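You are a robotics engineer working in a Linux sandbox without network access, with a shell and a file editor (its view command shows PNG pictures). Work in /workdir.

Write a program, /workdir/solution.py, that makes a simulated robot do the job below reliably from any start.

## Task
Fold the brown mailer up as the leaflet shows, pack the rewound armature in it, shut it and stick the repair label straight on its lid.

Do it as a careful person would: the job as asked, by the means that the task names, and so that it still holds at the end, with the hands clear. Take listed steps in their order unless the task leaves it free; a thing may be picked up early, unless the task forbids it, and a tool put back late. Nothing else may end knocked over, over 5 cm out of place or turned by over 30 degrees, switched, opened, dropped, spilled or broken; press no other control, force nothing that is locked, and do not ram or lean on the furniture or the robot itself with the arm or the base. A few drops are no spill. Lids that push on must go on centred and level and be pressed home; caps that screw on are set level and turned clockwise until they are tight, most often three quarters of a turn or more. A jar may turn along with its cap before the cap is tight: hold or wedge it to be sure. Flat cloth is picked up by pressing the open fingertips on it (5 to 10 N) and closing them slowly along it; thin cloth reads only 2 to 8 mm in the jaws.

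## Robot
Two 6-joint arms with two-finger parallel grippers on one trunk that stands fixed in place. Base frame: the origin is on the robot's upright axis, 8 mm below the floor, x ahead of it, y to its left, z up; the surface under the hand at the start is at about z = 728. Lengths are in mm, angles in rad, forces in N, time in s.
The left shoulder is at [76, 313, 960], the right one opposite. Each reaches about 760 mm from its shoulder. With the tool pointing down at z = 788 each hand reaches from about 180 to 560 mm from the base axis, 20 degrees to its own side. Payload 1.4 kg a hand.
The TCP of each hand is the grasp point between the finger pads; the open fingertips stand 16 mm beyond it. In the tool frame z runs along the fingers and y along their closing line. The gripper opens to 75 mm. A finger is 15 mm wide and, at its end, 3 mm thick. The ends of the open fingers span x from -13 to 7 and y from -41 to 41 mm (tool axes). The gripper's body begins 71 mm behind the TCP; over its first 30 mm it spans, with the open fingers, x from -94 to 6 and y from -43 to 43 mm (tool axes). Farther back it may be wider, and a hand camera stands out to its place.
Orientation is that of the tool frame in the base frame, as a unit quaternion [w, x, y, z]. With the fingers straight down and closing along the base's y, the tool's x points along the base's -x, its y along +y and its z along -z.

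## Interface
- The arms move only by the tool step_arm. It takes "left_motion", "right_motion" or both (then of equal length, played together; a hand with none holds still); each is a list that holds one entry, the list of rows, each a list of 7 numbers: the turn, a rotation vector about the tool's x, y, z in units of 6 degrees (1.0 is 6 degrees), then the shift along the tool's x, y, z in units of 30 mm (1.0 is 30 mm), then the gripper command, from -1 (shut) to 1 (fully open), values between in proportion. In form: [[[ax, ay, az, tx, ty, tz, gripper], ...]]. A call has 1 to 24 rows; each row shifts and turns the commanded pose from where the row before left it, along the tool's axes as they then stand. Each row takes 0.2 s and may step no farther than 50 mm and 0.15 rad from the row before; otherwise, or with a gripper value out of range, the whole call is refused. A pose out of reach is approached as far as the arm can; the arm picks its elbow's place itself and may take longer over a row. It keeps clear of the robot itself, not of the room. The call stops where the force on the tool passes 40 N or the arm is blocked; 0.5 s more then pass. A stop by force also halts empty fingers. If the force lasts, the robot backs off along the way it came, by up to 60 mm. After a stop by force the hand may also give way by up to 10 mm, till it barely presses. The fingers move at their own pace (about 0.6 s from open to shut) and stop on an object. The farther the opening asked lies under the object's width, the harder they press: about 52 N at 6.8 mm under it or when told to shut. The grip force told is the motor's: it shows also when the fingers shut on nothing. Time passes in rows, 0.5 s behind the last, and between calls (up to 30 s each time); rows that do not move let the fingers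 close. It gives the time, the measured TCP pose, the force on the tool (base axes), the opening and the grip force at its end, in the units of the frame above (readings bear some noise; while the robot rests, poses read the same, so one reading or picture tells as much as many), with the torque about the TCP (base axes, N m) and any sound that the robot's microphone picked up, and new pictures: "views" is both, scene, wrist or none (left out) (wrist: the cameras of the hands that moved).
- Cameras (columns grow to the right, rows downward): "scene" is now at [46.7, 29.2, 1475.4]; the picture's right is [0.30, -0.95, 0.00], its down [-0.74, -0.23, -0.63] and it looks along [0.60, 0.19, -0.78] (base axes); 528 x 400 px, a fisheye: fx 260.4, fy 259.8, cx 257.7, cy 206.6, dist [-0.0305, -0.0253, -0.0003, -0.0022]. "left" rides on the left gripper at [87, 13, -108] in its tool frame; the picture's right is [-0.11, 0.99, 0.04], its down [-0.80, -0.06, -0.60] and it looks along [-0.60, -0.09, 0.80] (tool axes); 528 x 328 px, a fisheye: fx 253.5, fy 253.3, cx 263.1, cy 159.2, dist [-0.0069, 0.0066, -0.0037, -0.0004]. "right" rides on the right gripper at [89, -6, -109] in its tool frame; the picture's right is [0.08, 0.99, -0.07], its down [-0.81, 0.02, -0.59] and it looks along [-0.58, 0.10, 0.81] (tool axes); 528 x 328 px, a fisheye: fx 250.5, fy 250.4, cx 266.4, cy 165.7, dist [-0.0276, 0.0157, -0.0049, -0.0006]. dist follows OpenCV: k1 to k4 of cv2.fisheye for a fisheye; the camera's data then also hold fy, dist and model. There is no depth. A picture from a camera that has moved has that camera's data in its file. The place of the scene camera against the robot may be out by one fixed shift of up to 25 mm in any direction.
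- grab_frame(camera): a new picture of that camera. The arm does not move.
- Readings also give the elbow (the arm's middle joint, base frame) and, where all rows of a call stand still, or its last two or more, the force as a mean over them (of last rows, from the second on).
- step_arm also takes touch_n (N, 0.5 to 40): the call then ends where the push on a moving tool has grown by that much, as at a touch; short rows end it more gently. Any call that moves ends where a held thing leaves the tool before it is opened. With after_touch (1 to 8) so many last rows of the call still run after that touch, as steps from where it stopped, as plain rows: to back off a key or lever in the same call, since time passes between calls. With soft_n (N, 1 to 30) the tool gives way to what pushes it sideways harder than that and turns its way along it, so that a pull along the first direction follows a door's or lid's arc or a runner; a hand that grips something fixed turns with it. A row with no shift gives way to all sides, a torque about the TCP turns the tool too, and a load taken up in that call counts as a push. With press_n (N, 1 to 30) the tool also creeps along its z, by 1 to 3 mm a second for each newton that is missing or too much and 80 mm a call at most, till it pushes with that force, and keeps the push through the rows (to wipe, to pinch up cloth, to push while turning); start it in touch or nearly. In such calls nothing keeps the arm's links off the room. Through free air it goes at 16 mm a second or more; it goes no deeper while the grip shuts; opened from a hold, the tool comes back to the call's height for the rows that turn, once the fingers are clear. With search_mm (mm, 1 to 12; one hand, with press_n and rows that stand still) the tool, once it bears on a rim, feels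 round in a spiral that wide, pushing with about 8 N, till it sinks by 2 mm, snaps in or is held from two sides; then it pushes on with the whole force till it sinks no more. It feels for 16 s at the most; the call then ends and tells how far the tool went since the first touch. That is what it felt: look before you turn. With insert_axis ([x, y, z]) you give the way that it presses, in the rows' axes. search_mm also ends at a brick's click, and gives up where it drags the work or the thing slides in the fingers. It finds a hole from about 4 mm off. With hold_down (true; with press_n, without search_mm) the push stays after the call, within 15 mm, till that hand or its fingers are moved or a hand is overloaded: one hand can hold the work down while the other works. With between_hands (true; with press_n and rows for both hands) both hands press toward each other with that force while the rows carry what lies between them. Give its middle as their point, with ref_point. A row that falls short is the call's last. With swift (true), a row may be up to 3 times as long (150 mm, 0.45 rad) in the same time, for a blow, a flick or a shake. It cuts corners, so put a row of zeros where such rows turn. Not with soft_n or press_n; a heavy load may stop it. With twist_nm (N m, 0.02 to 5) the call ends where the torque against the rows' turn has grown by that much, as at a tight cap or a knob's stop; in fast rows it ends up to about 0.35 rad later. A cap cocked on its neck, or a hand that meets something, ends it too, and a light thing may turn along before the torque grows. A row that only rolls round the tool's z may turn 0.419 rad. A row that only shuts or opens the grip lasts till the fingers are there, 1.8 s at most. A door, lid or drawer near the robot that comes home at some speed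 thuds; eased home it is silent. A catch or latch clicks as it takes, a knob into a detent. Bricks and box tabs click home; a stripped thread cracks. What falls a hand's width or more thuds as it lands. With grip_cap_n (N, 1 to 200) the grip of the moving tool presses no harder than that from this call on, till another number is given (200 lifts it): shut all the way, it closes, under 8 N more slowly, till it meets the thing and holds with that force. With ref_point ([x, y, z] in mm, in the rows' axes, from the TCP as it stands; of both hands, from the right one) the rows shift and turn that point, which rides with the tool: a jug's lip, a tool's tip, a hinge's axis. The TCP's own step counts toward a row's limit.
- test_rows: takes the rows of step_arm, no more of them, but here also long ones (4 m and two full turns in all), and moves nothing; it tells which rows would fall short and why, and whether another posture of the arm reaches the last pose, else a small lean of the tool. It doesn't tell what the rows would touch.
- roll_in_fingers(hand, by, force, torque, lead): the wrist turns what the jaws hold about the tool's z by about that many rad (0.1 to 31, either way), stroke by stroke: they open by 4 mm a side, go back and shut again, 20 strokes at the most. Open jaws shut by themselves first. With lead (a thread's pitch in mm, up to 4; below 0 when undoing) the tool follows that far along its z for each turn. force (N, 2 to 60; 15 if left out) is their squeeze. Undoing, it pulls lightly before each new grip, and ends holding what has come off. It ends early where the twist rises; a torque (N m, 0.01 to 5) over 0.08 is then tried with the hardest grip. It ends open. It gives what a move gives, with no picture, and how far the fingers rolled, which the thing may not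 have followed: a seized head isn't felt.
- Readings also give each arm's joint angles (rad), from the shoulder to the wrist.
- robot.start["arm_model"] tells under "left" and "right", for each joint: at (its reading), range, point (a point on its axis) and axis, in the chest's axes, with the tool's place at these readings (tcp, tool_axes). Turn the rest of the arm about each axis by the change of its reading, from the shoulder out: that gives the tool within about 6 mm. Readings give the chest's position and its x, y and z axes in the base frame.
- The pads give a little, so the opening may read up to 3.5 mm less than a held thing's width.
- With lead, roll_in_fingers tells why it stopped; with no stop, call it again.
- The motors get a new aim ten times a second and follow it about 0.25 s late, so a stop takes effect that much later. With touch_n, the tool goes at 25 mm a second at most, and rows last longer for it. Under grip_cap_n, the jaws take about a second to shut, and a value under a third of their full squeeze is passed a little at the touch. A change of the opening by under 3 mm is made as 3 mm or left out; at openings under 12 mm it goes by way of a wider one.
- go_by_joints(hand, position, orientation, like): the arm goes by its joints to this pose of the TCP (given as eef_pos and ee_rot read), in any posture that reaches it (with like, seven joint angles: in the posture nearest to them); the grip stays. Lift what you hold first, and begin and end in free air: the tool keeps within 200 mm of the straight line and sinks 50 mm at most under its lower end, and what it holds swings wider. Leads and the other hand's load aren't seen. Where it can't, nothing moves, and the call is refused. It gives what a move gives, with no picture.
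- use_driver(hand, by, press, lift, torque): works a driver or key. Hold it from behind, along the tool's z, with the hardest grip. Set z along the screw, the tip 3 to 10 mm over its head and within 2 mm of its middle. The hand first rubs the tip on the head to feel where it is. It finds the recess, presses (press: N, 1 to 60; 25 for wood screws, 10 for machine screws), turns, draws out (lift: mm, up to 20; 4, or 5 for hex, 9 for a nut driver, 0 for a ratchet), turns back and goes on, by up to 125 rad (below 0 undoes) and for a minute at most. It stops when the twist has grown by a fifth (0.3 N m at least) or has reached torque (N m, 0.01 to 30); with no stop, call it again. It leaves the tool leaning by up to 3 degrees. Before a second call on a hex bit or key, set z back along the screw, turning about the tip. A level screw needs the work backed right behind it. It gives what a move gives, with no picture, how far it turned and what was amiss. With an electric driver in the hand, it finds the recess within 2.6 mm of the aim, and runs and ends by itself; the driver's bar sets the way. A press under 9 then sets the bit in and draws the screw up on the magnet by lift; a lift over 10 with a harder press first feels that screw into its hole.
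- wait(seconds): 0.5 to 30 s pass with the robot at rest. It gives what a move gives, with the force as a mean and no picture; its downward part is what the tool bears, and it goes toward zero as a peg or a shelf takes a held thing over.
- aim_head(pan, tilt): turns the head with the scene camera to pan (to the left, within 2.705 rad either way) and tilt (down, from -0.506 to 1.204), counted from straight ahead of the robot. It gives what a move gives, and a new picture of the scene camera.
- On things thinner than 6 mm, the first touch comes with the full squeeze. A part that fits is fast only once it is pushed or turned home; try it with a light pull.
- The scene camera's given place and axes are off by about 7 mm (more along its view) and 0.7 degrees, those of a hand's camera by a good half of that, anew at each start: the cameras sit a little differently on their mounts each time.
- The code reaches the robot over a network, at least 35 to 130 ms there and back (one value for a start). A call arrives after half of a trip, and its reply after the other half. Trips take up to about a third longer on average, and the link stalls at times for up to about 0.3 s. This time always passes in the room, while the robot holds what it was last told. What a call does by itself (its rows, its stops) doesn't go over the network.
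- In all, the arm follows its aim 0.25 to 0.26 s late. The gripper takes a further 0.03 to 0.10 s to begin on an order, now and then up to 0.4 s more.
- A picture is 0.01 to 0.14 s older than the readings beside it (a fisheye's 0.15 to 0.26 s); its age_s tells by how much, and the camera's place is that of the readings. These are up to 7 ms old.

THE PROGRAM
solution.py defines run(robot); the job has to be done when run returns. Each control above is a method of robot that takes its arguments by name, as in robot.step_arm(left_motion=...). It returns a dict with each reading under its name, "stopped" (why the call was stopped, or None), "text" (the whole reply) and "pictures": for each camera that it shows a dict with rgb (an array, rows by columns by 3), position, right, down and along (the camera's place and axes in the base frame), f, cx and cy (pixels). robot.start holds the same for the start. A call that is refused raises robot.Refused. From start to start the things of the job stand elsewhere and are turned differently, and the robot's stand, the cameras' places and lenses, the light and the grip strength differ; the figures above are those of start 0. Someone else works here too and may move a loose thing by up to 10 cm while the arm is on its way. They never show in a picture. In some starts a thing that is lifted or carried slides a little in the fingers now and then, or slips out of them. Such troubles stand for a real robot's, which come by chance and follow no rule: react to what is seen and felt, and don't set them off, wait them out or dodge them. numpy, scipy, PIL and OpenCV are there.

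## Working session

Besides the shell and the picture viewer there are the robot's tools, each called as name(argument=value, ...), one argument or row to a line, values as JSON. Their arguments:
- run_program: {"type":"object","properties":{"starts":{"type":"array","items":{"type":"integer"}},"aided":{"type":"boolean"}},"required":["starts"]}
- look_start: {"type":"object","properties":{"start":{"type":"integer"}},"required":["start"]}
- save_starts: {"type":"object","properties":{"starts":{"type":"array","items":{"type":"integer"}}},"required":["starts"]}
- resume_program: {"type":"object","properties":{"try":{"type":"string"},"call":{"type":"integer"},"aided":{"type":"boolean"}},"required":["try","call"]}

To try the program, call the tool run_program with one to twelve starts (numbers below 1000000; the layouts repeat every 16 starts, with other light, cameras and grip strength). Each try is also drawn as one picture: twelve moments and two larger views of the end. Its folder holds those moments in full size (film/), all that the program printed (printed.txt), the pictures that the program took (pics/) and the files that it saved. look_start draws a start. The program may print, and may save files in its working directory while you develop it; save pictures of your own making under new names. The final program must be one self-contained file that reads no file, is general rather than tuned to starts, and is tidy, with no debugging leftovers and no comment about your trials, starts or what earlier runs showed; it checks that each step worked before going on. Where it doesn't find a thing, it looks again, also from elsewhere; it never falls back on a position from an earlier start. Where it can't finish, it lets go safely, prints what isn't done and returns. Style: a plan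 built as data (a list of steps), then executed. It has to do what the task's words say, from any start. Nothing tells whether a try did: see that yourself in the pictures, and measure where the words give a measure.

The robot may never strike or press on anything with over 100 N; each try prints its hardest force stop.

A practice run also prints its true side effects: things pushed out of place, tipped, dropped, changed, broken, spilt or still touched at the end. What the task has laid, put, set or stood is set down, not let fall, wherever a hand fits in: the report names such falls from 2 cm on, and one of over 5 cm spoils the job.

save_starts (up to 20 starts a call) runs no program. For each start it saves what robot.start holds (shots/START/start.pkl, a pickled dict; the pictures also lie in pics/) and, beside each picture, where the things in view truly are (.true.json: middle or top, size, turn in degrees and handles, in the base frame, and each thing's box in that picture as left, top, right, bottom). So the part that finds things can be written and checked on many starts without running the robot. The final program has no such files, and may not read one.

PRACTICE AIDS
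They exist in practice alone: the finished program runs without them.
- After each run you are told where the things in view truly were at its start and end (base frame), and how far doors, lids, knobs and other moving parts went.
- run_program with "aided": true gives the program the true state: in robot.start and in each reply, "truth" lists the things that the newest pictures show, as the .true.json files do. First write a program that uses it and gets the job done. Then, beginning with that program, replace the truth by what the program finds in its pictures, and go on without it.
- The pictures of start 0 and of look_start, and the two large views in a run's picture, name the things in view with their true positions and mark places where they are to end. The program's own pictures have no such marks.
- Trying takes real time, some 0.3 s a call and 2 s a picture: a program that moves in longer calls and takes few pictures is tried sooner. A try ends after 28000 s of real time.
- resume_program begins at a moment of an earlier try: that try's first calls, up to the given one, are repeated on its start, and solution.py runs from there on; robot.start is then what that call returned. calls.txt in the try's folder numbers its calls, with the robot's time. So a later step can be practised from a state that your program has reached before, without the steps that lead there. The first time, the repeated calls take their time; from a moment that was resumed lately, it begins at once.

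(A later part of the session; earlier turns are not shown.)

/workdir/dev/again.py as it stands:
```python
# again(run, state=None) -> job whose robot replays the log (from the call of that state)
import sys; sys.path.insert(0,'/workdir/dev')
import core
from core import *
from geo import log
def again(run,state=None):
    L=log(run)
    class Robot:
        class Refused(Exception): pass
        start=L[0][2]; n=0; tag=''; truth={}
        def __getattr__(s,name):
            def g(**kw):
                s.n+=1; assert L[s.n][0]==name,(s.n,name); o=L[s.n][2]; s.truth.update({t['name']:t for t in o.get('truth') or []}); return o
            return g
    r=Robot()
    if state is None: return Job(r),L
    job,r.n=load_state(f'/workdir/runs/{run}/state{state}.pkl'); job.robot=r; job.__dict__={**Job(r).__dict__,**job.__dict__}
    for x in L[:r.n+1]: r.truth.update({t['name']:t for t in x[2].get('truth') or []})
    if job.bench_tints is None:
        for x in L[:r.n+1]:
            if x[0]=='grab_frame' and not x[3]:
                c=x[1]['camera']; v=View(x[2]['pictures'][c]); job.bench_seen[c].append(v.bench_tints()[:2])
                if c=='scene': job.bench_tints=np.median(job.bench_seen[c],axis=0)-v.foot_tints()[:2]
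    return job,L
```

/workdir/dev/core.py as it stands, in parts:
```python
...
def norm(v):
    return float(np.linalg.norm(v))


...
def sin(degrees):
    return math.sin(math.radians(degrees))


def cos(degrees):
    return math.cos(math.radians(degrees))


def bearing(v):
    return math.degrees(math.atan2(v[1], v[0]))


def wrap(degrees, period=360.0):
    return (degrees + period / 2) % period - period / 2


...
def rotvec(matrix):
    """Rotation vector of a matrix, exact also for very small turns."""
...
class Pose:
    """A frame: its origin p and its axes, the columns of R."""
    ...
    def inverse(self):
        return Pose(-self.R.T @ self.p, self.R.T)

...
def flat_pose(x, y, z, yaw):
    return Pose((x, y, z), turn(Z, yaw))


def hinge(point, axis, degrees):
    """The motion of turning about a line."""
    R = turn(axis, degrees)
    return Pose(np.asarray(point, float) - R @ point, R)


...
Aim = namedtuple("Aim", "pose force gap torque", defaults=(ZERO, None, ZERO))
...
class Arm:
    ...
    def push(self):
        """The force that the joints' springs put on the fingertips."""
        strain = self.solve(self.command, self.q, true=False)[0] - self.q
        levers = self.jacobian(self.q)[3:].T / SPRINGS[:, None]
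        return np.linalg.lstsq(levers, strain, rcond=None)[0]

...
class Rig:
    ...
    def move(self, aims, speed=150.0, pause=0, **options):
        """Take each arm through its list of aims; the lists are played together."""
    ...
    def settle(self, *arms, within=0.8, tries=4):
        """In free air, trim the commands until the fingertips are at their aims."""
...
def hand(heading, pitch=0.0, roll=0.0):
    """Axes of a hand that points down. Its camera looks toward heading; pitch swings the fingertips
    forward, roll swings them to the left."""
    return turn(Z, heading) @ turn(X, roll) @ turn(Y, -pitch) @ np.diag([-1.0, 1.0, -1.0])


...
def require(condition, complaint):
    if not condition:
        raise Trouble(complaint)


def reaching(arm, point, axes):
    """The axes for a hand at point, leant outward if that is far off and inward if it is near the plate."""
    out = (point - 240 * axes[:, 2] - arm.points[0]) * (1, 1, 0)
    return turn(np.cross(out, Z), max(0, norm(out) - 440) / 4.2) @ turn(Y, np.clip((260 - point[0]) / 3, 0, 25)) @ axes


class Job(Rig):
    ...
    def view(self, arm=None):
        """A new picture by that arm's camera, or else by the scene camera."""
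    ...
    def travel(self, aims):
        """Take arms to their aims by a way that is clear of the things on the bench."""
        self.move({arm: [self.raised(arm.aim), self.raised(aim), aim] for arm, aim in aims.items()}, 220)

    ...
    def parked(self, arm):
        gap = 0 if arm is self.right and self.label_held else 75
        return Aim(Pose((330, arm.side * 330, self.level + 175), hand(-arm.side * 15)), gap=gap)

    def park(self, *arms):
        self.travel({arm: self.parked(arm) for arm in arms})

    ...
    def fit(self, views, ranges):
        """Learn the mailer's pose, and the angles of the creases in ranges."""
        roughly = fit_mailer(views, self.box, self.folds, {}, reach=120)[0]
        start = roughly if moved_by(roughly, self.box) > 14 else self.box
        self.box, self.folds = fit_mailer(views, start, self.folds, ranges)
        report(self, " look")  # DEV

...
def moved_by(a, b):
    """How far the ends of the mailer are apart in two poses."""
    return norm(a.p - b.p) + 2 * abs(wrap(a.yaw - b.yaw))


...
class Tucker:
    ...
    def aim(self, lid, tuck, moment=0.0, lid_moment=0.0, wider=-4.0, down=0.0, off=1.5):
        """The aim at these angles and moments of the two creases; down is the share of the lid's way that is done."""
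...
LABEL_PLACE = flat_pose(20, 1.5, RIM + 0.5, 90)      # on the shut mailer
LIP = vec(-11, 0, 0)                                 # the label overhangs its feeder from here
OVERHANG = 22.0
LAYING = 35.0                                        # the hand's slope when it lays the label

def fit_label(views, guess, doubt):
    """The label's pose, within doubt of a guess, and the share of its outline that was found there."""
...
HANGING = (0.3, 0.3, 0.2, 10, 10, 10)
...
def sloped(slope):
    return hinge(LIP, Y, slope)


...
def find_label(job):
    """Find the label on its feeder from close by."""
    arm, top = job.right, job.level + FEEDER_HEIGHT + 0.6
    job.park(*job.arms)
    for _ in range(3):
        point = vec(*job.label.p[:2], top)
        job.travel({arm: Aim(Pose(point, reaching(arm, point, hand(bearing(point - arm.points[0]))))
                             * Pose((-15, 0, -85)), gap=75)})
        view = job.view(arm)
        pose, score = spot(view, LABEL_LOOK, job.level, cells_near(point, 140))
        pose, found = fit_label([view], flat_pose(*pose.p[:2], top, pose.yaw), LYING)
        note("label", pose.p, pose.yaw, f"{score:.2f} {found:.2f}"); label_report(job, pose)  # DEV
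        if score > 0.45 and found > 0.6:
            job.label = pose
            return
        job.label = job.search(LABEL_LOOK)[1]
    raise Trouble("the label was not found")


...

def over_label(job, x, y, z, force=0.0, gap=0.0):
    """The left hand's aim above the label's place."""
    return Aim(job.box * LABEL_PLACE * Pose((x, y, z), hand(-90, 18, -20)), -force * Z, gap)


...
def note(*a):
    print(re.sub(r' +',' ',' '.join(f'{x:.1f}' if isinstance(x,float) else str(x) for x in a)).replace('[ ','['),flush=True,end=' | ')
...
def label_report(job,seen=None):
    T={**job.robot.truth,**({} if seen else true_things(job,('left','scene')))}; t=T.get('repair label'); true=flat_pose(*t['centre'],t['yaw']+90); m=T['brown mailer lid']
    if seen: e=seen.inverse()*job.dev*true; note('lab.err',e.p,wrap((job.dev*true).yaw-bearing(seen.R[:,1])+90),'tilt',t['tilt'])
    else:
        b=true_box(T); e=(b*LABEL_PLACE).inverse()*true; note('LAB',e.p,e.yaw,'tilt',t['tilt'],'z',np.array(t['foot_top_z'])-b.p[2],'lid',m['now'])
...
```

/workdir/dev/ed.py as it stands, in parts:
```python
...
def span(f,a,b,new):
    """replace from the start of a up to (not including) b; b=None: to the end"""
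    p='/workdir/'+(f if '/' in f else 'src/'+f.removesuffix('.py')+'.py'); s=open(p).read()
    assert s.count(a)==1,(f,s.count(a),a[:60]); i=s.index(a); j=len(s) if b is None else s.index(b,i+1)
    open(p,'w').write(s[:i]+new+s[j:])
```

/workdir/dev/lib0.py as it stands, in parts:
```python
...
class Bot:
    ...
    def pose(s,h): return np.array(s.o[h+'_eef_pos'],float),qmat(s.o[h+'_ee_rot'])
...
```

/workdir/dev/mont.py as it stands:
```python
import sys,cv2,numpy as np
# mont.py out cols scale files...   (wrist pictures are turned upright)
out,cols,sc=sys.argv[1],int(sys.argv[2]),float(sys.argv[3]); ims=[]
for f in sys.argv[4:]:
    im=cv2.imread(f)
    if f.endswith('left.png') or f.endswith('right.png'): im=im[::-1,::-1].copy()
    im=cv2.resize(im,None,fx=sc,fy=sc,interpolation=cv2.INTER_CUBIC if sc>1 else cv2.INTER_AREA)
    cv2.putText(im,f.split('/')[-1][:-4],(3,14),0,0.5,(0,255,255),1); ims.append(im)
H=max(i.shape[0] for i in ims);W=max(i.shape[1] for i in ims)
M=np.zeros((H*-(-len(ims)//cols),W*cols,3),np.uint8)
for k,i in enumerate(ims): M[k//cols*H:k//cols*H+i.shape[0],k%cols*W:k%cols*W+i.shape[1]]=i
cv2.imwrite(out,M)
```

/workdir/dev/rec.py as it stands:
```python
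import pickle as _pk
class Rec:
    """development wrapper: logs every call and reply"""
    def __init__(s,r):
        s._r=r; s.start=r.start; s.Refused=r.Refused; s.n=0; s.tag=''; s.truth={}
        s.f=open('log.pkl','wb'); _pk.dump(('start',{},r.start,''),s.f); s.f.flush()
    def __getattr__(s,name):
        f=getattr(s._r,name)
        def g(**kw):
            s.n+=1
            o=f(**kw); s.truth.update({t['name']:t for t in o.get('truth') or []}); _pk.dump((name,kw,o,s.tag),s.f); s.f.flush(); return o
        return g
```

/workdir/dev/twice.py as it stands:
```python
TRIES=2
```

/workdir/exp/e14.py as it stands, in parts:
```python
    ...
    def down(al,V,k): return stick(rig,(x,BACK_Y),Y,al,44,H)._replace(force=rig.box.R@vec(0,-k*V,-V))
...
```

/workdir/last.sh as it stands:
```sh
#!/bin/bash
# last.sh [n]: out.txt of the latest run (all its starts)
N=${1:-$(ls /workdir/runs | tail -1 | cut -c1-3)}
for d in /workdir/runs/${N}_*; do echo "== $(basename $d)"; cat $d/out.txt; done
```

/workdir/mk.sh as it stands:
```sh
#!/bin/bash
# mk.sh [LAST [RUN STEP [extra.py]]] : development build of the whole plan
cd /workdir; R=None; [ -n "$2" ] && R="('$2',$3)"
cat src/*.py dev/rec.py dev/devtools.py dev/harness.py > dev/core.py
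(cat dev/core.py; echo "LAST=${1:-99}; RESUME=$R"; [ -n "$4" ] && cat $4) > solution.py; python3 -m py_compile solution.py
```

```bash
cd /workdir && cat > tmp/e.py <<'EOF'
import sys; sys.path.insert(0,'dev'); from ed import *
sub('m_label','''        job.travel({arm: Aim(Pose(point, reaching(arm, point, hand(bearing(point - arm.points[0]))))
                             * Pose((-15, 0, -85)), gap=75)})
''','''        out = (point - arm.points[0])[:2]
        axes = reaching(arm, point, hand(bearing(out), np.clip((norm(out) - 330) / 5, 0, 20)))
        job.travel({arm: Aim(Pose(point, axes) * Pose((-15, 0, -85)), gap=75)})
''')
span('m_label','def over_label',None,'''def over_label(label, x, y, z, force=0.0):
    """The left hand's aim above a label on the lid."""
    return Aim(label * Pose((x, y, z), hand(-90, 18, -20)), -force * Z, 0)


def watch_lid(job):
    """Two views of the label's place by the left hand."""
    views = []
    for x, y, heading in ((70, 70, -65), (55, 40, -105)):
        job.move({job.left: Aim(job.box * LABEL_PLACE * Pose((x, y, 100), hand(heading, 5, -12)), gap=75)}, pause=1)
        views.append(job.view(job.left))
    return views


def label_on_lid(job, view):
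    """Where the label lies on the lid, and the share of its outline that shows."""
    place = job.box * LABEL_PLACE
    seen, found = fit_label([view], place, HANGING)
    off = place.inverse() * seen; note("on lid", off.p, off.yaw, float(found)); label_report(job)  # DEV
    return flat_pose(*seen.p[:2], place.p[2], seen.yaw) if found > 0.5 else place, found


def laying(job, place, above=0.0, share=0.0, back=0.0, gap=0.0):
    """The right hand's aim with the label's head at a height above a place, and a share of the way down behind it."""
    slope = max(3.0, LAYING + math.degrees(math.asin(job.label_held.R[2, 2])))
    angle, reach = (1 - share) * slope, 33 - LIP[0]
    swing = Pose((reach * (1 - cos(angle)), 0, reach * sin(angle) + above))
    return Aim(place * swing * sloped(slope) * job.label_held * Pose(-back * Z), gap=gap)


def align_label(job, place):
    """See how the label sits in the jaws, where its corner is bent, and hold it just over its place."""
    right = job.right
    job.move({right: [laying(job, place, 85), laying(job, place, 55)]})
    for kinks in (range(-34, 58, 13), (0,), (0,), (0,)):
        job.settle(right)
        views, expected = watch_lid(job), right.pose * job.label_held.inverse()
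        fits = [fit_label(views, expected * sloped(-kink), HANGING) for kink in kinks]
        seen, found = max(fits, key=lambda fit: fit[1])
        off = expected.inverse() * seen; note("in hand", off.p, np.degrees(rotvec(off.R)), float(found)); label_report(job, seen)  # DEV
        if found < 0.2:
            job.label_held = None
        require(found > 0.35, "the label does not show in the hand")
        job.label_held = seen.inverse() * right.pose
        job.move({right: laying(job, place, 14)}, 60)
        if moved_by(seen, expected) < 3:
            break
    job.settle(right)


def lay_label(job):
    """Lay the label on the lid, afresh if it comes to lie askew, and tack it down before letting go."""
    if job.label_laid:
        return
    left, right = job.arms
    job.move({right: Aim(Pose(np.minimum(right.aim.pose.p, (560, -280, np.inf)), right.aim.pose.R))})
    job.travel({left: over_label(job.box * LABEL_PLACE, 50, 120, 110)})
    job.fit([job.view(), *watch_lid(job)], {})
    goal = job.box * LABEL_PLACE
    side = math.copysign(1, job.label_held.p[1])                 # as it bends, it swerves to the side that is held
    place = goal * flat_pose(0, -2 * side, 0, -1.8 * side)
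    place = place * flat_pose(0, 0, 0, globals().get("SKEW", 0))  # DEV
    align_label(job, place)
    for tolerance in (3.0, 3.5, np.inf):
        job.move({right: [laying(job, place, 1, share) for share in np.linspace(0, 1, 5)]}, 40)
        job.label = label_on_lid(job, job.view(left))[0]
        if abs(wrap(job.label.yaw - goal.yaw)) < tolerance and norm(job.label.p - goal.p) < 2.5 * tolerance:
            break
        job.move({right: [laying(job, place, 1, 0.5), laying(job, place, 1), laying(job, place, 14)]}, 40)
        label_report(job)  # DEV
        place = goal * job.label.inverse() * place
        job.move({right: laying(job, place, 14)}, 40)
        job.settle(right)
    job.move({left: [over_label(job.label, 20, 20, 70), over_label(job.label, 8, 0, 20)]})
    job.move({left: [over_label(job.label, 8, 0, 0, force) for force in (0, 6)]}, 40, pause=2)
    label_report(job)  # DEV
    away, job.label_held = [laying(job, place, 1, 1, back, 12) for back in (0, 32)], None
    job.label_laid = True
    job.move({right: away}, 40)
    job.move({left: over_label(job.label, 8, 0, 15)})


def press_label(job):
    """Press the label on all over, and see that it sits straight."""
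    left = job.left
    job.park(left)
    job.swing(job.right, job.parked(job.right))
    job.travel({left: over_label(job.label, 0, 0, 12)})
    for x, y in ((0, 0), (0, -23), (-22, -23), (-22, 0), (-22, 23), (0, 23), (22, 23), (22, 0), (22, -23)):
        job.move({left: [over_label(job.label, x, y, z, force)
                         for z, force in ((12, 0), (0, 0), *3 * [(0, 6)], (12, 0))]}, 70)
    job.label, found = label_on_lid(job, watch_lid(job)[1])
    off = (job.box * LABEL_PLACE).inverse() * job.label
    job.park(left)
    require(found > 0.6 and abs(off.yaw) < 5 and norm(off.p) < 10, "the label is not straight in its place")


''')
EOF
python3 tmp/e.py; printf 'TRIES=1\nSKEW=6\n' > exp/skew.py; ./mk.sh 99 116_start44 18 exp/skew.py
```

```text
(no output)
```

resume_program(
  try="116_start44",
  call=601,
  aided=true,
)

```text
start 44: the program ran to its end; ended at 961 s after 68 calls; force stops 0; side effects: none; picture: runs/122_start44/film.png
truly, at the start (base frame, mm): brown mailer middle [457.0, 77.0, 725.0], turned 133.0 degrees; rewound armature middle [487.0, 368.0, 742.0], turned -130.0 degrees; brown mailer inside top [454.0, 75.0, 727.0], turned 133.0 degrees; repair label middle [509.0, -291.0, 799.0], turned -107.0 degrees; brown mailer tuck flap middle [294.0, -73.0, 725.0], turned to -0.0 degrees (shut 90.0, open 0.0); brown mailer lid middle [346.0, -25.0, 725.0], turned to -0.0 degrees (shut 90.0, open 0.0); brown mailer left lid wing middle [420.0, -104.0, 725.0], turned to 0.0 degrees (shut 90.0, open 0.0); brown mailer back wall middle [401.0, 26.0, 725.0], turned to -0.0 degrees (shut 90.0, open 0.0); brown mailer left back ear middle [480.0, -57.0, 725.0], turned to 0.0 degrees (shut 90.0, open 0.0);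 brown mailer right lid wing middle [273.0, 55.0, 725.0], turned to 0.0 degrees (shut 90.0, open 0.0); brown mailer right back ear middle [324.0, 111.0, 725.0], turned to 0.0 degrees (shut 90.0, open 0.0); brown mailer left outer wall middle [544.0, -17.0, 725.0], turned to -0.0 degrees (shut 90.0, open 0.0); brown mailer left wall top middle [566.0, -41.0, 725.0], turned to -0.0 degrees (shut 90.0, open 0.0); brown mailer left inner wall middle [588.0, -64.0, 725.0], turned to -0.0 degrees (shut 90.0, open 0.0); label feeder middle [556.0, -306.0, 761.0], turned -107.0 degrees; brown mailer right outer wall middle [370.0, 172.0, 725.0], turned to -0.0 degrees (shut 90.0, open 0.0)
truly, at the end (base frame, mm): brown mailer middle [411.0, 87.0, 725.0], turned -88.0 degrees; repair label middle [416.0, 66.0, 784.0], turned -86.0 degrees; brown mailer left wall top middle [408.0, 183.0, 784.0], turned to 94.5 degrees (shut 90.0, open 0.0); brown mailer left outer wall middle [408.0, 186.0, 755.0], turned to 89.6 degrees (shut 90.0, open 0.0); brown mailer left inner wall middle [408.0, 179.0, 755.0], turned to 84.8 degrees (shut 90.0, open 0.0); brown mailer left lid wing middle [410.0, 173.0, 761.0], turned to 92.4 degrees (shut 90.0, open 0.0); label feeder middle [556.0, -307.0, 761.0], turned -107.0 degrees; brown mailer lid middle [411.0, 87.0, 782.0], turned to 91.5 degrees (shut 90.0, open 0.0); brown mailer front wall middle [364.0, 86.0, 755.0], turned to 89.1 degrees (shut 90.0, open 0.0); brown mailer back wall middle [457.0, 89.0, 755.0], turned to 91.3 degrees (shut 90.0, open 0.0); brown mailer right wall top middle [414.0, -8.0, 784.0], turned to 94.0 degrees (shut 90.0, open 0.0); brown mailer right outer wall middle [414.0, -11.0, 755.0], turned to 89.6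 degrees (shut 90.0, open 0.0); brown mailer right inner wall middle [413.0, -4.0, 755.0], turned to 85.3 degrees (shut 90.0, open 0.0)
truly, parts that move: brown mailer tuck flap turns from 90 (shut) to 0 (open) degrees: -0 at the start, -2 to 128.8 on the way, 88.1 at the end; brown mailer lid turns from 90 (shut) to 0 (open) degrees: -0 at the start, -1.5 to 91.5 on the way, 91.5 at the end; brown mailer left lid wing turns from 90 (shut) to 0 (open) degrees: 0 at the start, -0.6 to 172 on the way, 92.4 at the end; brown mailer back wall turns from 90 (shut) to 0 (open) degrees: -0 at the start, -0 to 146.6 on the way, 91.3 at the end; brown mailer left back ear turns from 90 (shut) to 0 (open) degrees: 0 at the start, -24.5 to 144.7 on the way, 89.4 at the end; brown mailer right lid wing turns from 90 (shut) to 0 (open) degrees: 0 at the start, -1.4 to 171.9 on the way, 90.5 at the end; brown mailer right back ear turns from 90 (shut) to 0 (open) degrees: 0 at the start, -24.5 to 151 on the way, 89.4 at the end; brown mailer left outer wall turns from 90 (shut) to 0 (open) degrees: -0 at the start, -0 to 90.4 on the way, 89.6 at the end
```

```bash
cd /workdir && ./last.sh
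```

```text
== 122_start44
 look err -1,2,-0 B=91 F=89 Lbe=89 Lfe=89 Li=85(90) Lw=92(89) Lo=90 Lt=94(90) lid=92 Ri=85(90) Ro=90 Rt=94(90) tuck=88(113) | in hand [5.5 1.5 -2.1] [-0.6 23. -5.8] 0.7 | lab.err [1.2 -3.7 -7.7] 2.1 tilt 41 | in hand [0.1 -0.5 -0.6] [-0.8 -0.1 -0.1] 0.8 | lab.err [1.2 -3.5 -5.9] 1.1 tilt 41 | on lid [-0.8 -3.7 0.1] 7.0 0.9 | LAB [-0.8 -5.8 5.5] 7.4 tilt 2 z [59.5 73.5] lid 91.2 | LAB [5.6 -1.3 27.5] 23.4 tilt 42 z [67.5 109.5] lid 68.1 | on lid [2.3 -0.1 4.8] -0.4 0.9 | LAB [5.5 -0.6 9.5] 2.3 tilt 3 z [62.5 78.5] lid 86.5 | LAB [4.5 -0.6 7.5] 2.3 tilt 5 z [60.5 75.5] lid 90.3 | #650 18:lay_label (410, 87, -88) err 1,-0,-3 | 
on lid [1.3 -0.1 1. ] -0.3 1.0 | LAB [3.5 -1.6 -0.5] 2.3 tilt 3 z [58.5 62.5] lid 91.5 | #669 19:press_label (410, 87, -88) err 1,-0,-3 | 
cpu 5.1 | 
```

```bash
cd /workdir && cat > tmp/e.py <<'EOF'
import sys; sys.path.insert(0,'dev'); from ed import *
span('m_label','    for tolerance in (3.0, 3.5, np.inf):','    job.move({left: [over_label(job.label, 20','''    job.move({right: [laying(job, place, 1, share) for share in np.linspace(0, 1, 5)]}, 40)
    for tolerance in (3.0, 3.0, 3.0, np.inf):
        job.label = label_on_lid(job, job.view(left))[0]
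        if abs(wrap(job.label.yaw - goal.yaw)) < tolerance:
            break
        place = hinge(job.label(33 * X), Z, wrap(goal.yaw - job.label.yaw)) * place
        job.move({right: laying(job, place, 1, 1)}, 20, pause=2)
''')
EOF
python3 tmp/e.py; ./mk.sh 99 116_start44 18 exp/skew.py
```

```text
(no output)
```

resume_program(
  try="116_start44",
  call=601,
  aided=true,
)

```text
start 44: the program ran to its end; ended at 957 s after 63 calls; force stops 0; side effects: none; picture: runs/123_start44/film.png
truly, at the start (base frame, mm): brown mailer middle [457.0, 77.0, 725.0], turned 133.0 degrees; rewound armature middle [487.0, 368.0, 742.0], turned -130.0 degrees; brown mailer inside top [454.0, 75.0, 727.0], turned 133.0 degrees; repair label middle [509.0, -291.0, 799.0], turned -107.0 degrees; brown mailer tuck flap middle [294.0, -73.0, 725.0], turned to -0.0 degrees (shut 90.0, open 0.0); brown mailer lid middle [346.0, -25.0, 725.0], turned to -0.0 degrees (shut 90.0, open 0.0); brown mailer left lid wing middle [420.0, -104.0, 725.0], turned to 0.0 degrees (shut 90.0, open 0.0); brown mailer back wall middle [401.0, 26.0, 725.0], turned to -0.0 degrees (shut 90.0, open 0.0); brown mailer left back ear middle [480.0, -57.0, 725.0], turned to 0.0 degrees (shut 90.0, open 0.0); brown mailer right lid wing middle [273.0, 55.0, 725.0], turned to 0.0 degrees (shut 90.0, open 0.0); brown mailer right back ear middle [324.0, 111.0, 725.0], turned to 0.0 degrees (shut 90.0, open 0.0); brown mailer left outer wall middle [544.0, -17.0, 725.0], turned to -0.0 degrees (shut 90.0, open 0.0); brown mailer left wall top middle [566.0, -41.0, 725.0], turned to -0.0 degrees (shut 90.0, open 0.0); brown mailer left inner wall middle [588.0, -64.0,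 725.0], turned to -0.0 degrees (shut 90.0, open 0.0); label feeder middle [556.0, -306.0, 761.0], turned -107.0 degrees; brown mailer right outer wall middle [370.0, 172.0, 725.0], turned to -0.0 degrees (shut 90.0, open 0.0)
truly, at the end (base frame, mm): brown mailer middle [414.0, 93.0, 725.0], turned -92.0 degrees; repair label middle [413.0, 68.0, 784.0], turned -85.0 degrees; brown mailer left wall top middle [417.0, 188.0, 784.0], turned to 94.5 degrees (shut 90.0, open 0.0); brown mailer left outer wall middle [417.0, 192.0, 755.0], turned to 89.6 degrees (shut 90.0, open 0.0); brown mailer left lid wing middle [418.0, 179.0, 761.0], turned to 92.4 degrees (shut 90.0, open 0.0); brown mailer left inner wall middle [417.0, 185.0, 755.0], turned to 84.8 degrees (shut 90.0, open 0.0); label feeder middle [556.0, -307.0, 761.0], turned -107.0 degrees; brown mailer lid middle [414.0, 93.0, 782.0], turned to 91.5 degrees (shut 90.0, open 0.0); brown mailer front wall middle [367.0, 95.0, 755.0], turned to 89.1 degrees (shut 90.0, open 0.0); brown mailer back wall middle [460.0, 92.0, 755.0], turned to 91.3 degrees (shut 90.0, open 0.0); brown mailer right wall top middle [411.0, -2.0, 784.0], turned to 94.0 degrees (shut 90.0, open 0.0); brown mailer right outer wall middle [411.0, -5.0, 755.0], turned to 89.6 degrees (shut 90.0, open 0.0); brown mailer right inner wall middle [411.0, 2.0, 755.0], turned to 85.3 degrees (shut 90.0, open 0.0)
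truly, parts that move: brown mailer tuck flap turns from 90 (shut) to 0 (open) degrees: -0 at the start, -0 to 88.9 on the way, 88.1 at the end; brown mailer lid turns from 90 (shut) to 0 (open) degrees: -0 at the start, -0 to 91.5 on the way, 91.5 at the end; brown mailer left lid wing turns from 90 (shut) to 0 (open) degrees: 0 at the start, 0 to 92.4 on the way, 92.4 at the end; brown mailer back wall turns from 90 (shut) to 0 (open) degrees: -0 at the start, -0 to 91.3 on the way, 91.3 at the end; brown mailer left back ear turns from 90 (shut) to 0 (open) degrees: 0 at the start, 0 to 89.4 on the way, 89.4 at the end; brown mailer right lid wing turns from 90 (shut) to 0 (open) degrees: 0 at the start, 0 to 0 on the way, 0 at the end; brown mailer right back ear turns from 90 (shut) to 0 (open) degrees: 0 at the start, 0 to 0 on the way, 0 at the end; brown mailer left outer wall turns from 90 (shut) to 0 (open) degrees: -0 at the start, -0 to 89.6 on the way, 89.6 at the end
```

```bash
cd /workdir && ./last.sh; cat dev/swerve.py; python3 dev/swerve.py 106
```

```text
== 123_start44
 look err -1,2,-0 B=91 F=89 Li=85(90) Lw=92(89) Lo=90 Lt=94(90) lid=92 Ri=85(90) Ro=90 Rt=94(90) | in hand [5.1 1.2 -2.7] [-0.6 22.3 -5.7] 0.7 | lab.err [1.1 -3.3 -6.1] 1.0 tilt 41 | in hand [0.6 -0.4 1.1] [-0.2 0.8 -0.1] 0.7 | lab.err [1.1 -4.5 -6.5] 1.1 tilt 41 | on lid [-1.4 -3.4 0.6] 6.7 0.9 | LAB [-1.6 -5.3 5.5] 7.0 tilt 2 z [59.5 73.5] lid 91.1 | on lid [-0.8 1.5 1.5] 0.7 0.9 | LAB [0.9 -5.5 6.5] 6.7 tilt 1 z [60.5 74.5] lid 90.1 | LAB [-0.1 -5.6 5.5] 6.7 tilt 2 z [59.5 73.5] lid 90.7 | #645 18:lay_label (414, 93, -91) err -5,4,-6 Lbe=89 tuck=88 | 
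on lid [-0.6 1.8 0.9] 0.6 1.0 | LAB [-2.1 -5.6 -0.5] 6.7 tilt 3 z [58.5 62.5] lid 91.5 | #664 19:press_label (414, 93, -91) err -5,4,-6 | 
cpu 4.7 | import sys,os,glob; sys.path.insert(0,'/workdir/dev')
from again import *
for r in sorted(glob.glob('/workdir/runs/1*/state19.pkl')):
    run=r.split('/')[-2]
    if run<sys.argv[1] or not os.path.exists(r.replace('19.','1.')): continue
    L=log(run); job,n=load_state(r.replace('19.','18.')); a=job.right; h=job.label_held; m=load_state(r)[1]; T={}; rows=[]
    for i in range(m+1):
        T.update({t['name']:t for t in L[i][2].get('truth') or []})
        if i<=n: continue
        if L[i][0]!='grab_frame': a.read(L[i][2]); continue
        t=T['repair label']; P=true_box(T)*LABEL_PLACE; e=P.inverse()*flat_pose(*t['centre'],t['yaw']+90)
        rows.append((L[i][3],e,t['tilt'],(job.dev*P).inverse()*a.pose,t['foot_top_z'][0]-P.p[2]))
    k=max(i for i,x in enumerate(rows) if not x[0]); hv,ld=rows[k],rows[k+1]
    print(run[:3],run[9:],'side',int(np.sign(h.p[1])),'spin',int(np.sign(h.R[1,0])),'skew %3.0f'%bearing(h.R[:,2]),'| hover %4.1f y%4.1f sl%2.0f h%2.0f'%(hv[1].yaw,hv[1].p[1],hv[2],hv[4]),'laid %4.1f y%4.1f'%(ld[1].yaw,ld[1].p[1]),'| hand',hv[3].twist_to(ld[3])*[57,57,57,1,1,1],'z%.0f'%ld[3].p[2])
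106 10 side -1 spin -1 skew   0 | hover -0.0 y-0.7 sl42 h12 laid -2.0 y-3.8 | hand [  0.4  -0.1  -0.5 -11.1  -1.4 -39.2] z8
106 2 side -1 spin -1 skew   0 | hover  0.3 y-1.7 sl41 h14 laid -1.7 y-4.5 | hand [ -0.2   0.3  -0.1 -10.1  -2.1 -43.5] z5
107 11 side -1 spin 1 skew   0 | hover  2.6 y 0.7 sl41 h12 laid  0.6 y-1.7 | hand [  0.1   0.3  -0.3 -11.4  -2.8 -43.4] z5
107 15 side -1 spin 1 skew   0 | hover  1.3 y-1.0 sl39 h12 laid  0.3 y-4.1 | hand [  0.    0.4  -0.  -11.1  -1.  -39.9] z6
107 8 side 1 spin -1 skew -12 | hover -2.7 y-4.1 sl42 h12 laid  0.3 y-3.2 | hand [  2.8   5.1   0.8 -10.5   2.6 -41.4] z11
107 9 side -1 spin 1 skew   0 | hover  4.1 y-1.1 sl42 h10 laid  1.1 y-5.5 | hand [  0.4  -0.3  -0.8 -12.1  -3.9 -41.6] z4
108 12 side -1 spin -1 skew  12 | hover  1.7 y 4.9 sl42 h14 laid -0.3 y-2.0 | hand [ -1.5  -0.5   0.7 -10.4  -4.9 -44.5] z6
108 14 side -1 spin 1 skew   0 | hover  2.3 y 0.7 sl41 h12 laid  0.3 y-1.1 | hand [  0.1  -0.2  -0.2 -10.3  -0.6 -42.1] z6
108 32 side -1 spin 1 skew   0 | hover  2.3 y-0.1 sl42 h14 laid  0.3 y-1.0 | hand [ -0.3  -0.    0.2 -11.9  -0.4 -43.5] z6
108 33 side -1 spin -1 skew   0 | hover  3.2 y-3.2 sl41 h10 laid  0.6 y-3.5 | hand [ -0.1  -0.1  -0.4 -12.6  -0.6 -41.9] z4
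111 35 side -1 spin -1 skew  12 | hover  3.1 y 0.2 sl41 h12 laid -0.4 y-5.0 | hand [ -0.1   0.1  -1.1 -10.8  -5.  -43.2] z5
111 36 side -1 spin 1 skew   0 | hover  1.9 y 2.3 sl41 h12 laid -1.1 y 0.1 | hand [  0.2  -0.2  -1.  -11.3  -0.3 -39.9] z7
111 37 side -1 spin 1 skew   0 | hover  1.9 y-1.2 sl42 h10 laid  0.9 y-2.8 | hand [ -0.5  -0.5   0.8 -11.8  -1.7 -41.2] z7
111 39 side -1 spin 1 skew   0 | hover  2.2 y 0.6 sl41 h14 laid  0.2 y-2.5 | hand [  0.3   0.2  -0.3  -9.3  -1.9 -41.6] z9
114 35 side -1 spin -1 skew  12 | hover  3.1 y 1.3 sl42 h12 laid  0.1 y-0.6 | hand [  0.7  -0.1  -0.6  -9.8  -0.6 -41.1] z8
114 36 side -1 spin -1 skew  12 | hover  2.4 y 1.7 sl41 h14 laid  0.4 y-2.0 | hand [  0.2   0.3  -0.1 -10.3  -1.8 -41.3] z8
114 38 side -1 spin -1 skew   0 | hover  2.7 y-4.7 sl 4 h 8 laid  1.7 y-2.2 | hand [  1.6  -0.8  -0.4   1.5   3.1 -12.8] z5
114 40 side 1 spin -1 skew -12 | hover -1.4 y-5.0 sl42 h10 laid  0.6 y-2.9 | hand [  1.9   3.   -0.3 -11.2   0.9 -41.6] z8
114 41 side -1 spin 1 skew   0 | hover  2.5 y-2.0 sl28 h42 laid  0.5 y-2.3 | hand [  2.4   0.2  -0.9  -4.4  -0.6 -66.9] z6
114 45 side -1 spin -1 skew   0 | hover  1.9 y 2.3 sl32 h12 laid -0.1 y 0.4 | hand [ -0.   -0.1  -0.2  -7.7  -0.8 -37.1] z5
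116 44 side -1 spin -1 skew  12 | hover  4.4 y-4.2 sl41 h 8 laid  0.4 y-6.9 | hand [  0.7  -0.4  -0.8 -11.1  -1.3 -39.3] z8
```

```bash
cd /workdir && ls runs/115_start61/pics | grep png | tail -14 | tr '\n' ' '; tail -62 runs/115_start61/calls.txt | cut -c1-60 | head -42 | tr '\n' ';'; python3 dev/mont.py tmp/a.png 2 1 $(ls runs/115_start61/pics/*left.png | tail -8)
```

```text
548_scene.png 549_left.png 550_right.png 553_right.png 573_right.png 576_scene.png 578_left.png 580_left.png 587_left.png 589_left.png 592_left.png 594_left.png 618_left.png 620_left.png 518 928.9 s step_arm;519 930.1 s step_arm;520 930.9 s step_arm;521 931.7 s step_arm;522 932.6 s step_arm;523 933.4 s step_arm;524 934.4 s step_arm;525 935.3 s step_arm;526 936.1 s step_arm;527 937.0 s step_arm;528 937.9 s step_arm;529 941.1 s step_arm;530 944.2 s step_arm;531 946.4 s step_arm;532 946.5 s grab_frame;533 947.4 s step_arm;534 949.6 s step_arm;535 949.7 s grab_frame;536 951.4 s step_arm;537 951.5 s grab_frame;538 953.6 s step_arm;539 953.7 s grab_frame;540 959.7 s step_arm;541 960.5 s step_arm;542 961.4 s step_arm;543 962.2 s step_arm;544 963.0 s step_arm;545 965.1 s step_arm;546 965.2 s grab_frame;547 967.3 s step_arm;548 967.4 s grab_frame;549 968.9 s step_arm;550 970.9 s step_arm;551 971.0 s grab_frame;552 973.1 s step_arm;553 973.2 s grab_frame;554 974.0 s step_arm;555 974.9 s step_arm;556 975.7 s step_arm;557 976.5 s step_arm;558 979.1 s step_arm;559 981.0 s step_arm;
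```

View /workdir/tmp/a.png

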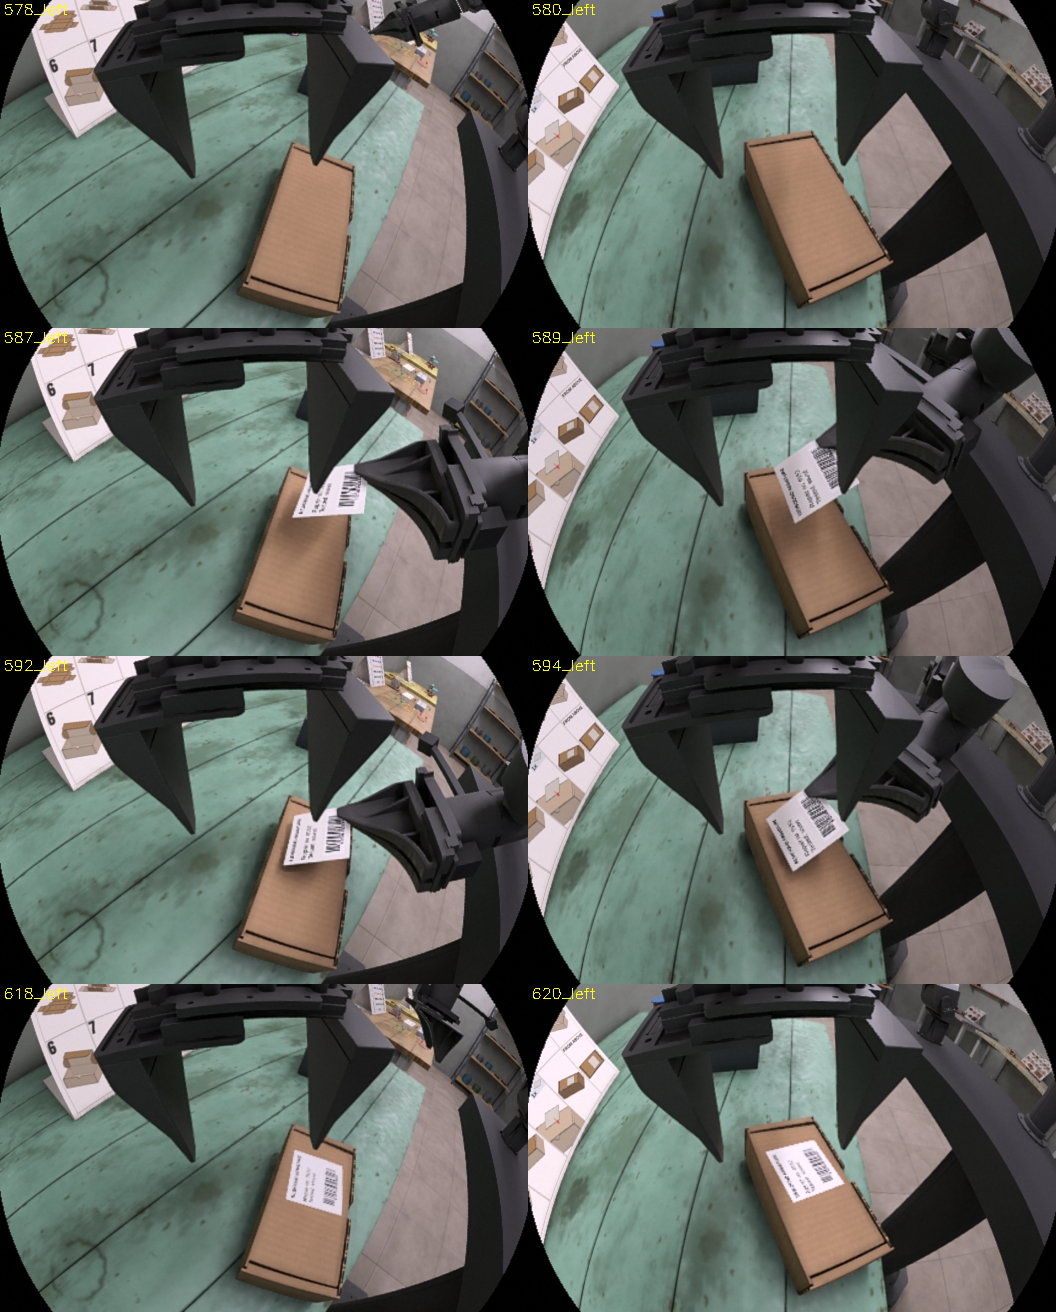

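```bash
cd /workdir && cat > tmp/e.py <<'EOF'
import sys; sys.path.insert(0,'dev'); from ed import *
span('m_label','''    job.move({right: [laying(job, place, 1, share) for share in np.linspace(0, 1, 5)]}, 40)
    for tolerance''','    job.move({left: [over_label(job.label, 20','''    lay_down(job, place)
    if abs(wrap(job.label.yaw - goal.yaw)) > ASKEW:
        peel_up(job, place)
        place = hinge(goal.p, Z, wrap(goal.yaw - job.label.yaw)) * place
        lay_down(job, place)
''')
sub('m_label','''        if moved_by(seen, expected) < 3:
            break
    job.settle(right)

''','''        if moved_by(seen, expected) < 3:
            break


def lay_down(job, place):
    job.move({job.right: laying(job, place, 14)}, 60)
    job.settle(job.right)
    job.move({job.right: [laying(job, place, 1, share) for share in np.linspace(0, 1, 5)]}, 40)
    job.label = label_on_lid(job, job.view(job.left))[0]


def peel_up(job, place):
    """Peel the label, which is not yet pressed on, off the lid while the left hand holds that down."""
    (left, right), watching = job.arms, job.left.aim
    job.move({left: [over_label(place, 0, 70, z, force) for z, force in ((70, 0), (15, 0), (0, 0), (0, 12))]}, 70)
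    job.move({right: [laying(job, place, 1, 0.5), laying(job, place, 1), laying(job, place, 14)]}, 30)
    label_report(job); note(right.push())  # DEV
    job.move({right: laying(job, place, 35)}, 30, pause=3)
    label_report(job); note(right.push())  # DEV
    job.move({right: laying(job, place, 14)}, 60)
    job.move({left: [over_label(place, 0, 70, 70), watching]}, 70)

''')
sub('m_label','LAYING = 35.0  ','ASKEW = 5.0                                          # a label that is turned by more is not straight\nLAYING = 35.0  ')
sub('m_label','abs(off.yaw) < 5 and','abs(off.yaw) < ASKEW and')
EOF
python3 tmp/e.py; printf 'TRIES=1\nSKEW=8\n' > exp/skew.py; ./mk.sh 99 116_start44 18 exp/skew.py
```

```text
(no output)
```

resume_program(
  try="116_start44",
  call=601,
  aided=true,
)

```text
start 44: the program ran to its end; ended at 974 s after 75 calls; force stops 0; side effects: none; picture: runs/124_start44/film.png
truly, at the start (base frame, mm): brown mailer middle [457.0, 77.0, 725.0], turned 133.0 degrees; rewound armature middle [487.0, 368.0, 742.0], turned -130.0 degrees; brown mailer inside top [454.0, 75.0, 727.0], turned 133.0 degrees; repair label middle [509.0, -291.0, 799.0], turned -107.0 degrees; brown mailer tuck flap middle [294.0, -73.0, 725.0], turned to -0.0 degrees (shut 90.0, open 0.0); brown mailer lid middle [346.0, -25.0, 725.0], turned to -0.0 degrees (shut 90.0, open 0.0); brown mailer left lid wing middle [420.0, -104.0, 725.0], turned to 0.0 degrees (shut 90.0, open 0.0); brown mailer back wall middle [401.0, 26.0, 725.0], turned to -0.0 degrees (shut 90.0, open 0.0); brown mailer left back ear middle [480.0, -57.0, 725.0], turned to 0.0 degrees (shut 90.0, open 0.0); brown mailer right lid wing middle [273.0, 55.0, 725.0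], turned to 0.0 degrees (shut 90.0, open 0.0); brown mailer right back ear middle [324.0, 111.0, 725.0], turned to 0.0 degrees (shut 90.0, open 0.0); brown mailer left outer wall middle [544.0, -17.0, 725.0], turned to -0.0 degrees (shut 90.0, open 0.0); brown mailer left wall top middle [566.0, -41.0, 725.0], turned to -0.0 degrees (shut 90.0, open 0.0); brown mailer left inner wall middle [588.0, -64.0, 725.0], turned to -0.0 degrees (shut 90.0, open 0.0); label feeder middle [556.0, -306.0, 761.0], turned -107.0 degrees; brown mailer right outer wall middle [370.0, 172.0, 725.0], turned to -0.0 degrees (shut 90.0, open 0.0)
truly, at the end (base frame, mm): repair label middle [418.0, 61.0, 784.0], turned -91.0 degrees; brown mailer left wall top middle [438.0, 178.0, 784.0], turned to 94.1 degrees (shut 90.0, open 0.0); brown mailer left outer wall middle [439.0, 181.0, 755.0], turned to 89.5 degrees (shut 90.0, open 0.0); brown mailer left inner wall middle [438.0, 174.0, 755.0], turned to 85.1 degrees (shut 90.0, open 0.0); brown mailer left lid wing middle [438.0, 168.0, 761.0], turned to 92.4 degrees (shut 90.0, open 0.0); label feeder middle [556.0, -307.0, 761.0], turned -107.0 degrees; brown mailer front wall middle [376.0, 92.0, 755.0], turned to 89.1 degrees (shut 90.0, open 0.0); brown mailer lid middle [422.0, 84.0, 782.0], turned to 91.5 degrees (shut 90.0, open 0.0); brown mailer back wall middle [467.0, 76.0, 755.0], turned to 91.3 degrees (shut 90.0, open 0.0); brown mailer right wall top middle [406.0, -10.0, 784.0], turned to 94.0 degrees (shut 90.0, open 0.0); brown mailer right outer wall middle [405.0, -13.0, 755.0], turned to 89.5 degrees (shut 90.0, open 0.0); brown mailer right inner wall middle [407.0, -6.0, 755.0], turned to 85.3 degrees (shut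 90.0, open 0.0); brown mailer right lid wing middle [409.0, -2.0, 761.0], turned to 90.5 degrees (shut 90.0, open 0.0)
truly, parts that move: brown mailer tuck flap turns from 90 (shut) to 0 (open) degrees: -0 at the start, -0 to 96.9 on the way, 88.1 at the end; brown mailer lid turns from 90 (shut) to 0 (open) degrees: -0 at the start, -0 to 91.5 on the way, 91.5 at the end; brown mailer left lid wing turns from 90 (shut) to 0 (open) degrees: 0 at the start, 0 to 92.4 on the way, 92.4 at the end; brown mailer back wall turns from 90 (shut) to 0 (open) degrees: -0 at the start, -0 to 91.3 on the way, 91.3 at the end; brown mailer left back ear turns from 90 (shut) to 0 (open) degrees: 0 at the start, 0 to 89.4 on the way, 89.4 at the end; brown mailer right lid wing turns from 90 (shut) to 0 (open) degrees: 0 at the start, 0 to 90.5 on the way, 90.5 at the end; brown mailer right back ear turns from 90 (shut) to 0 (open) degrees: 0 at the start, 0 to 0 on the way, 0 at the end; brown mailer left outer wall turns from 90 (shut) to 0 (open) degrees: -0 at the start, -0 to 89.6 on the way, 89.5 at the end
```

```bash
cd /workdir && ./last.sh
```

```text
== 124_start44
 look err -0,2,-0 B=91 F=89 Li=85(90) Lw=92(89) Lo=90 Lt=94(90) lid=92 Ri=85(90) Ro=90 Rt=94(90) | in hand [5.7 0.2 -3.9] [-1.1 21.3 -5.1] 0.6 | lab.err [0.2 -2.3 -4.6] 1.2 tilt 41 | in hand [-0.2 -0.2 1. ] [0.2 1. -0.5] 0.8 | lab.err [1. -3.9 -5.2] 1.7 tilt 41 | on lid [-1.5 -1.6 -0.1] 9.4 0.9 | LAB [-1.6 -3.8 5.5] 9.4 tilt 2 z [59.5 73.5] lid 91.2 | LAB [-1.5 -1.8 5.5] 9.4 tilt 3 z [57.5 75.5] lid 91.5 | [-4.4 -3. 7.9] | LAB [-2.1 1.7 7.5] 9.0 tilt 6 z [56.5 79.5] lid 91.5 | [-5.7 -4.3 11.4] | on lid [6.5 -6.7 9.4] -5.7 0.9 | LAB [1. -2.5 12.5] 9.4 tilt 8 z [63.5 82.5] lid 81.4 | LAB [0.3 -2.6 9.5] 9.2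 tilt 2 z [62.5 77.5] lid 86.8 | #657 18:lay_label (421, 84, -99) err 5,11,-15 Lbe=89 lid=89 tuck=91 | 
on lid [2.7 -5.3 0.8] -5.1 1.0 | LAB [-1.3 -3.4 -0.5] 8.7 tilt 3 z [58.5 62.5] lid 91.5 | press the label on: the label is not straight in its place
#676 19:x (421, 84, -99) err 5,11,-15 lid=92 tuck=88 | 
cpu 4.2 | 
```

```bash
cd /workdir && cat > tmp/e.py <<'EOF'
import sys; sys.path.insert(0,'dev'); from ed import *
span('m_label','\n\ndef lay_down','\n\ndef lay_label','    job.settle(right)\n')
span('m_label','    lay_down(job, place)\n    if abs','    job.move({left: [over_label(job.label, 20','''    job.move({right: [laying(job, place, 1, share) for share in np.linspace(0, 1, 5)]}, 40)
    job.label = label_on_lid(job, job.view(left))[0]
''')
sub('m_label','''    """Lay the label on the lid, afresh if it comes to lie askew, and tack it down before letting go."""''','''    """Lay the label on the lid, where it sticks at the first touch, and tack it down before letting go."""''')
sub('m_label','''    goal = job.box * LABEL_PLACE
    side =''','''    side =''')
sub('m_label','''    place = goal * flat_pose(0, -2 * side, 0, -1.8 * side)
    place = place * flat_pose(0, 0, 0, globals().get("SKEW", 0))  # DEV
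''','''    place = job.box * LABEL_PLACE * flat_pose(0, 2 - 2 * side, 0, -1.4 * side)
''')
sub('m_label','ASKEW = 5.0                                          # a label that is turned by more is not straight\n','')
sub('m_label','abs(off.yaw) < ASKEW and','abs(off.yaw) < 5 and')
sub('m_label','''    job.label, found = label_on_lid(job, watch_lid(job)[1])
''','''    views = watch_lid(job)
    job.fit(views, {})
    job.label, found = label_on_lid(job, views[1])
''')
EOF
python3 tmp/e.py; ./mk.sh 99 "" "" dev/twice.py; sed -n '/^def align_label/,$p' src/m_label.py | grep -v "# DEV" | sed -n '14,22p'
```

```text
        job.move({right: laying(job, place, 14)}, 60)
        if moved_by(seen, expected) < 3:
            break
    job.settle(right)


def lay_label(job):
    """Lay the label on the lid, where it sticks at the first touch, and tack it down before letting go."""
    if job.label_laid:
```

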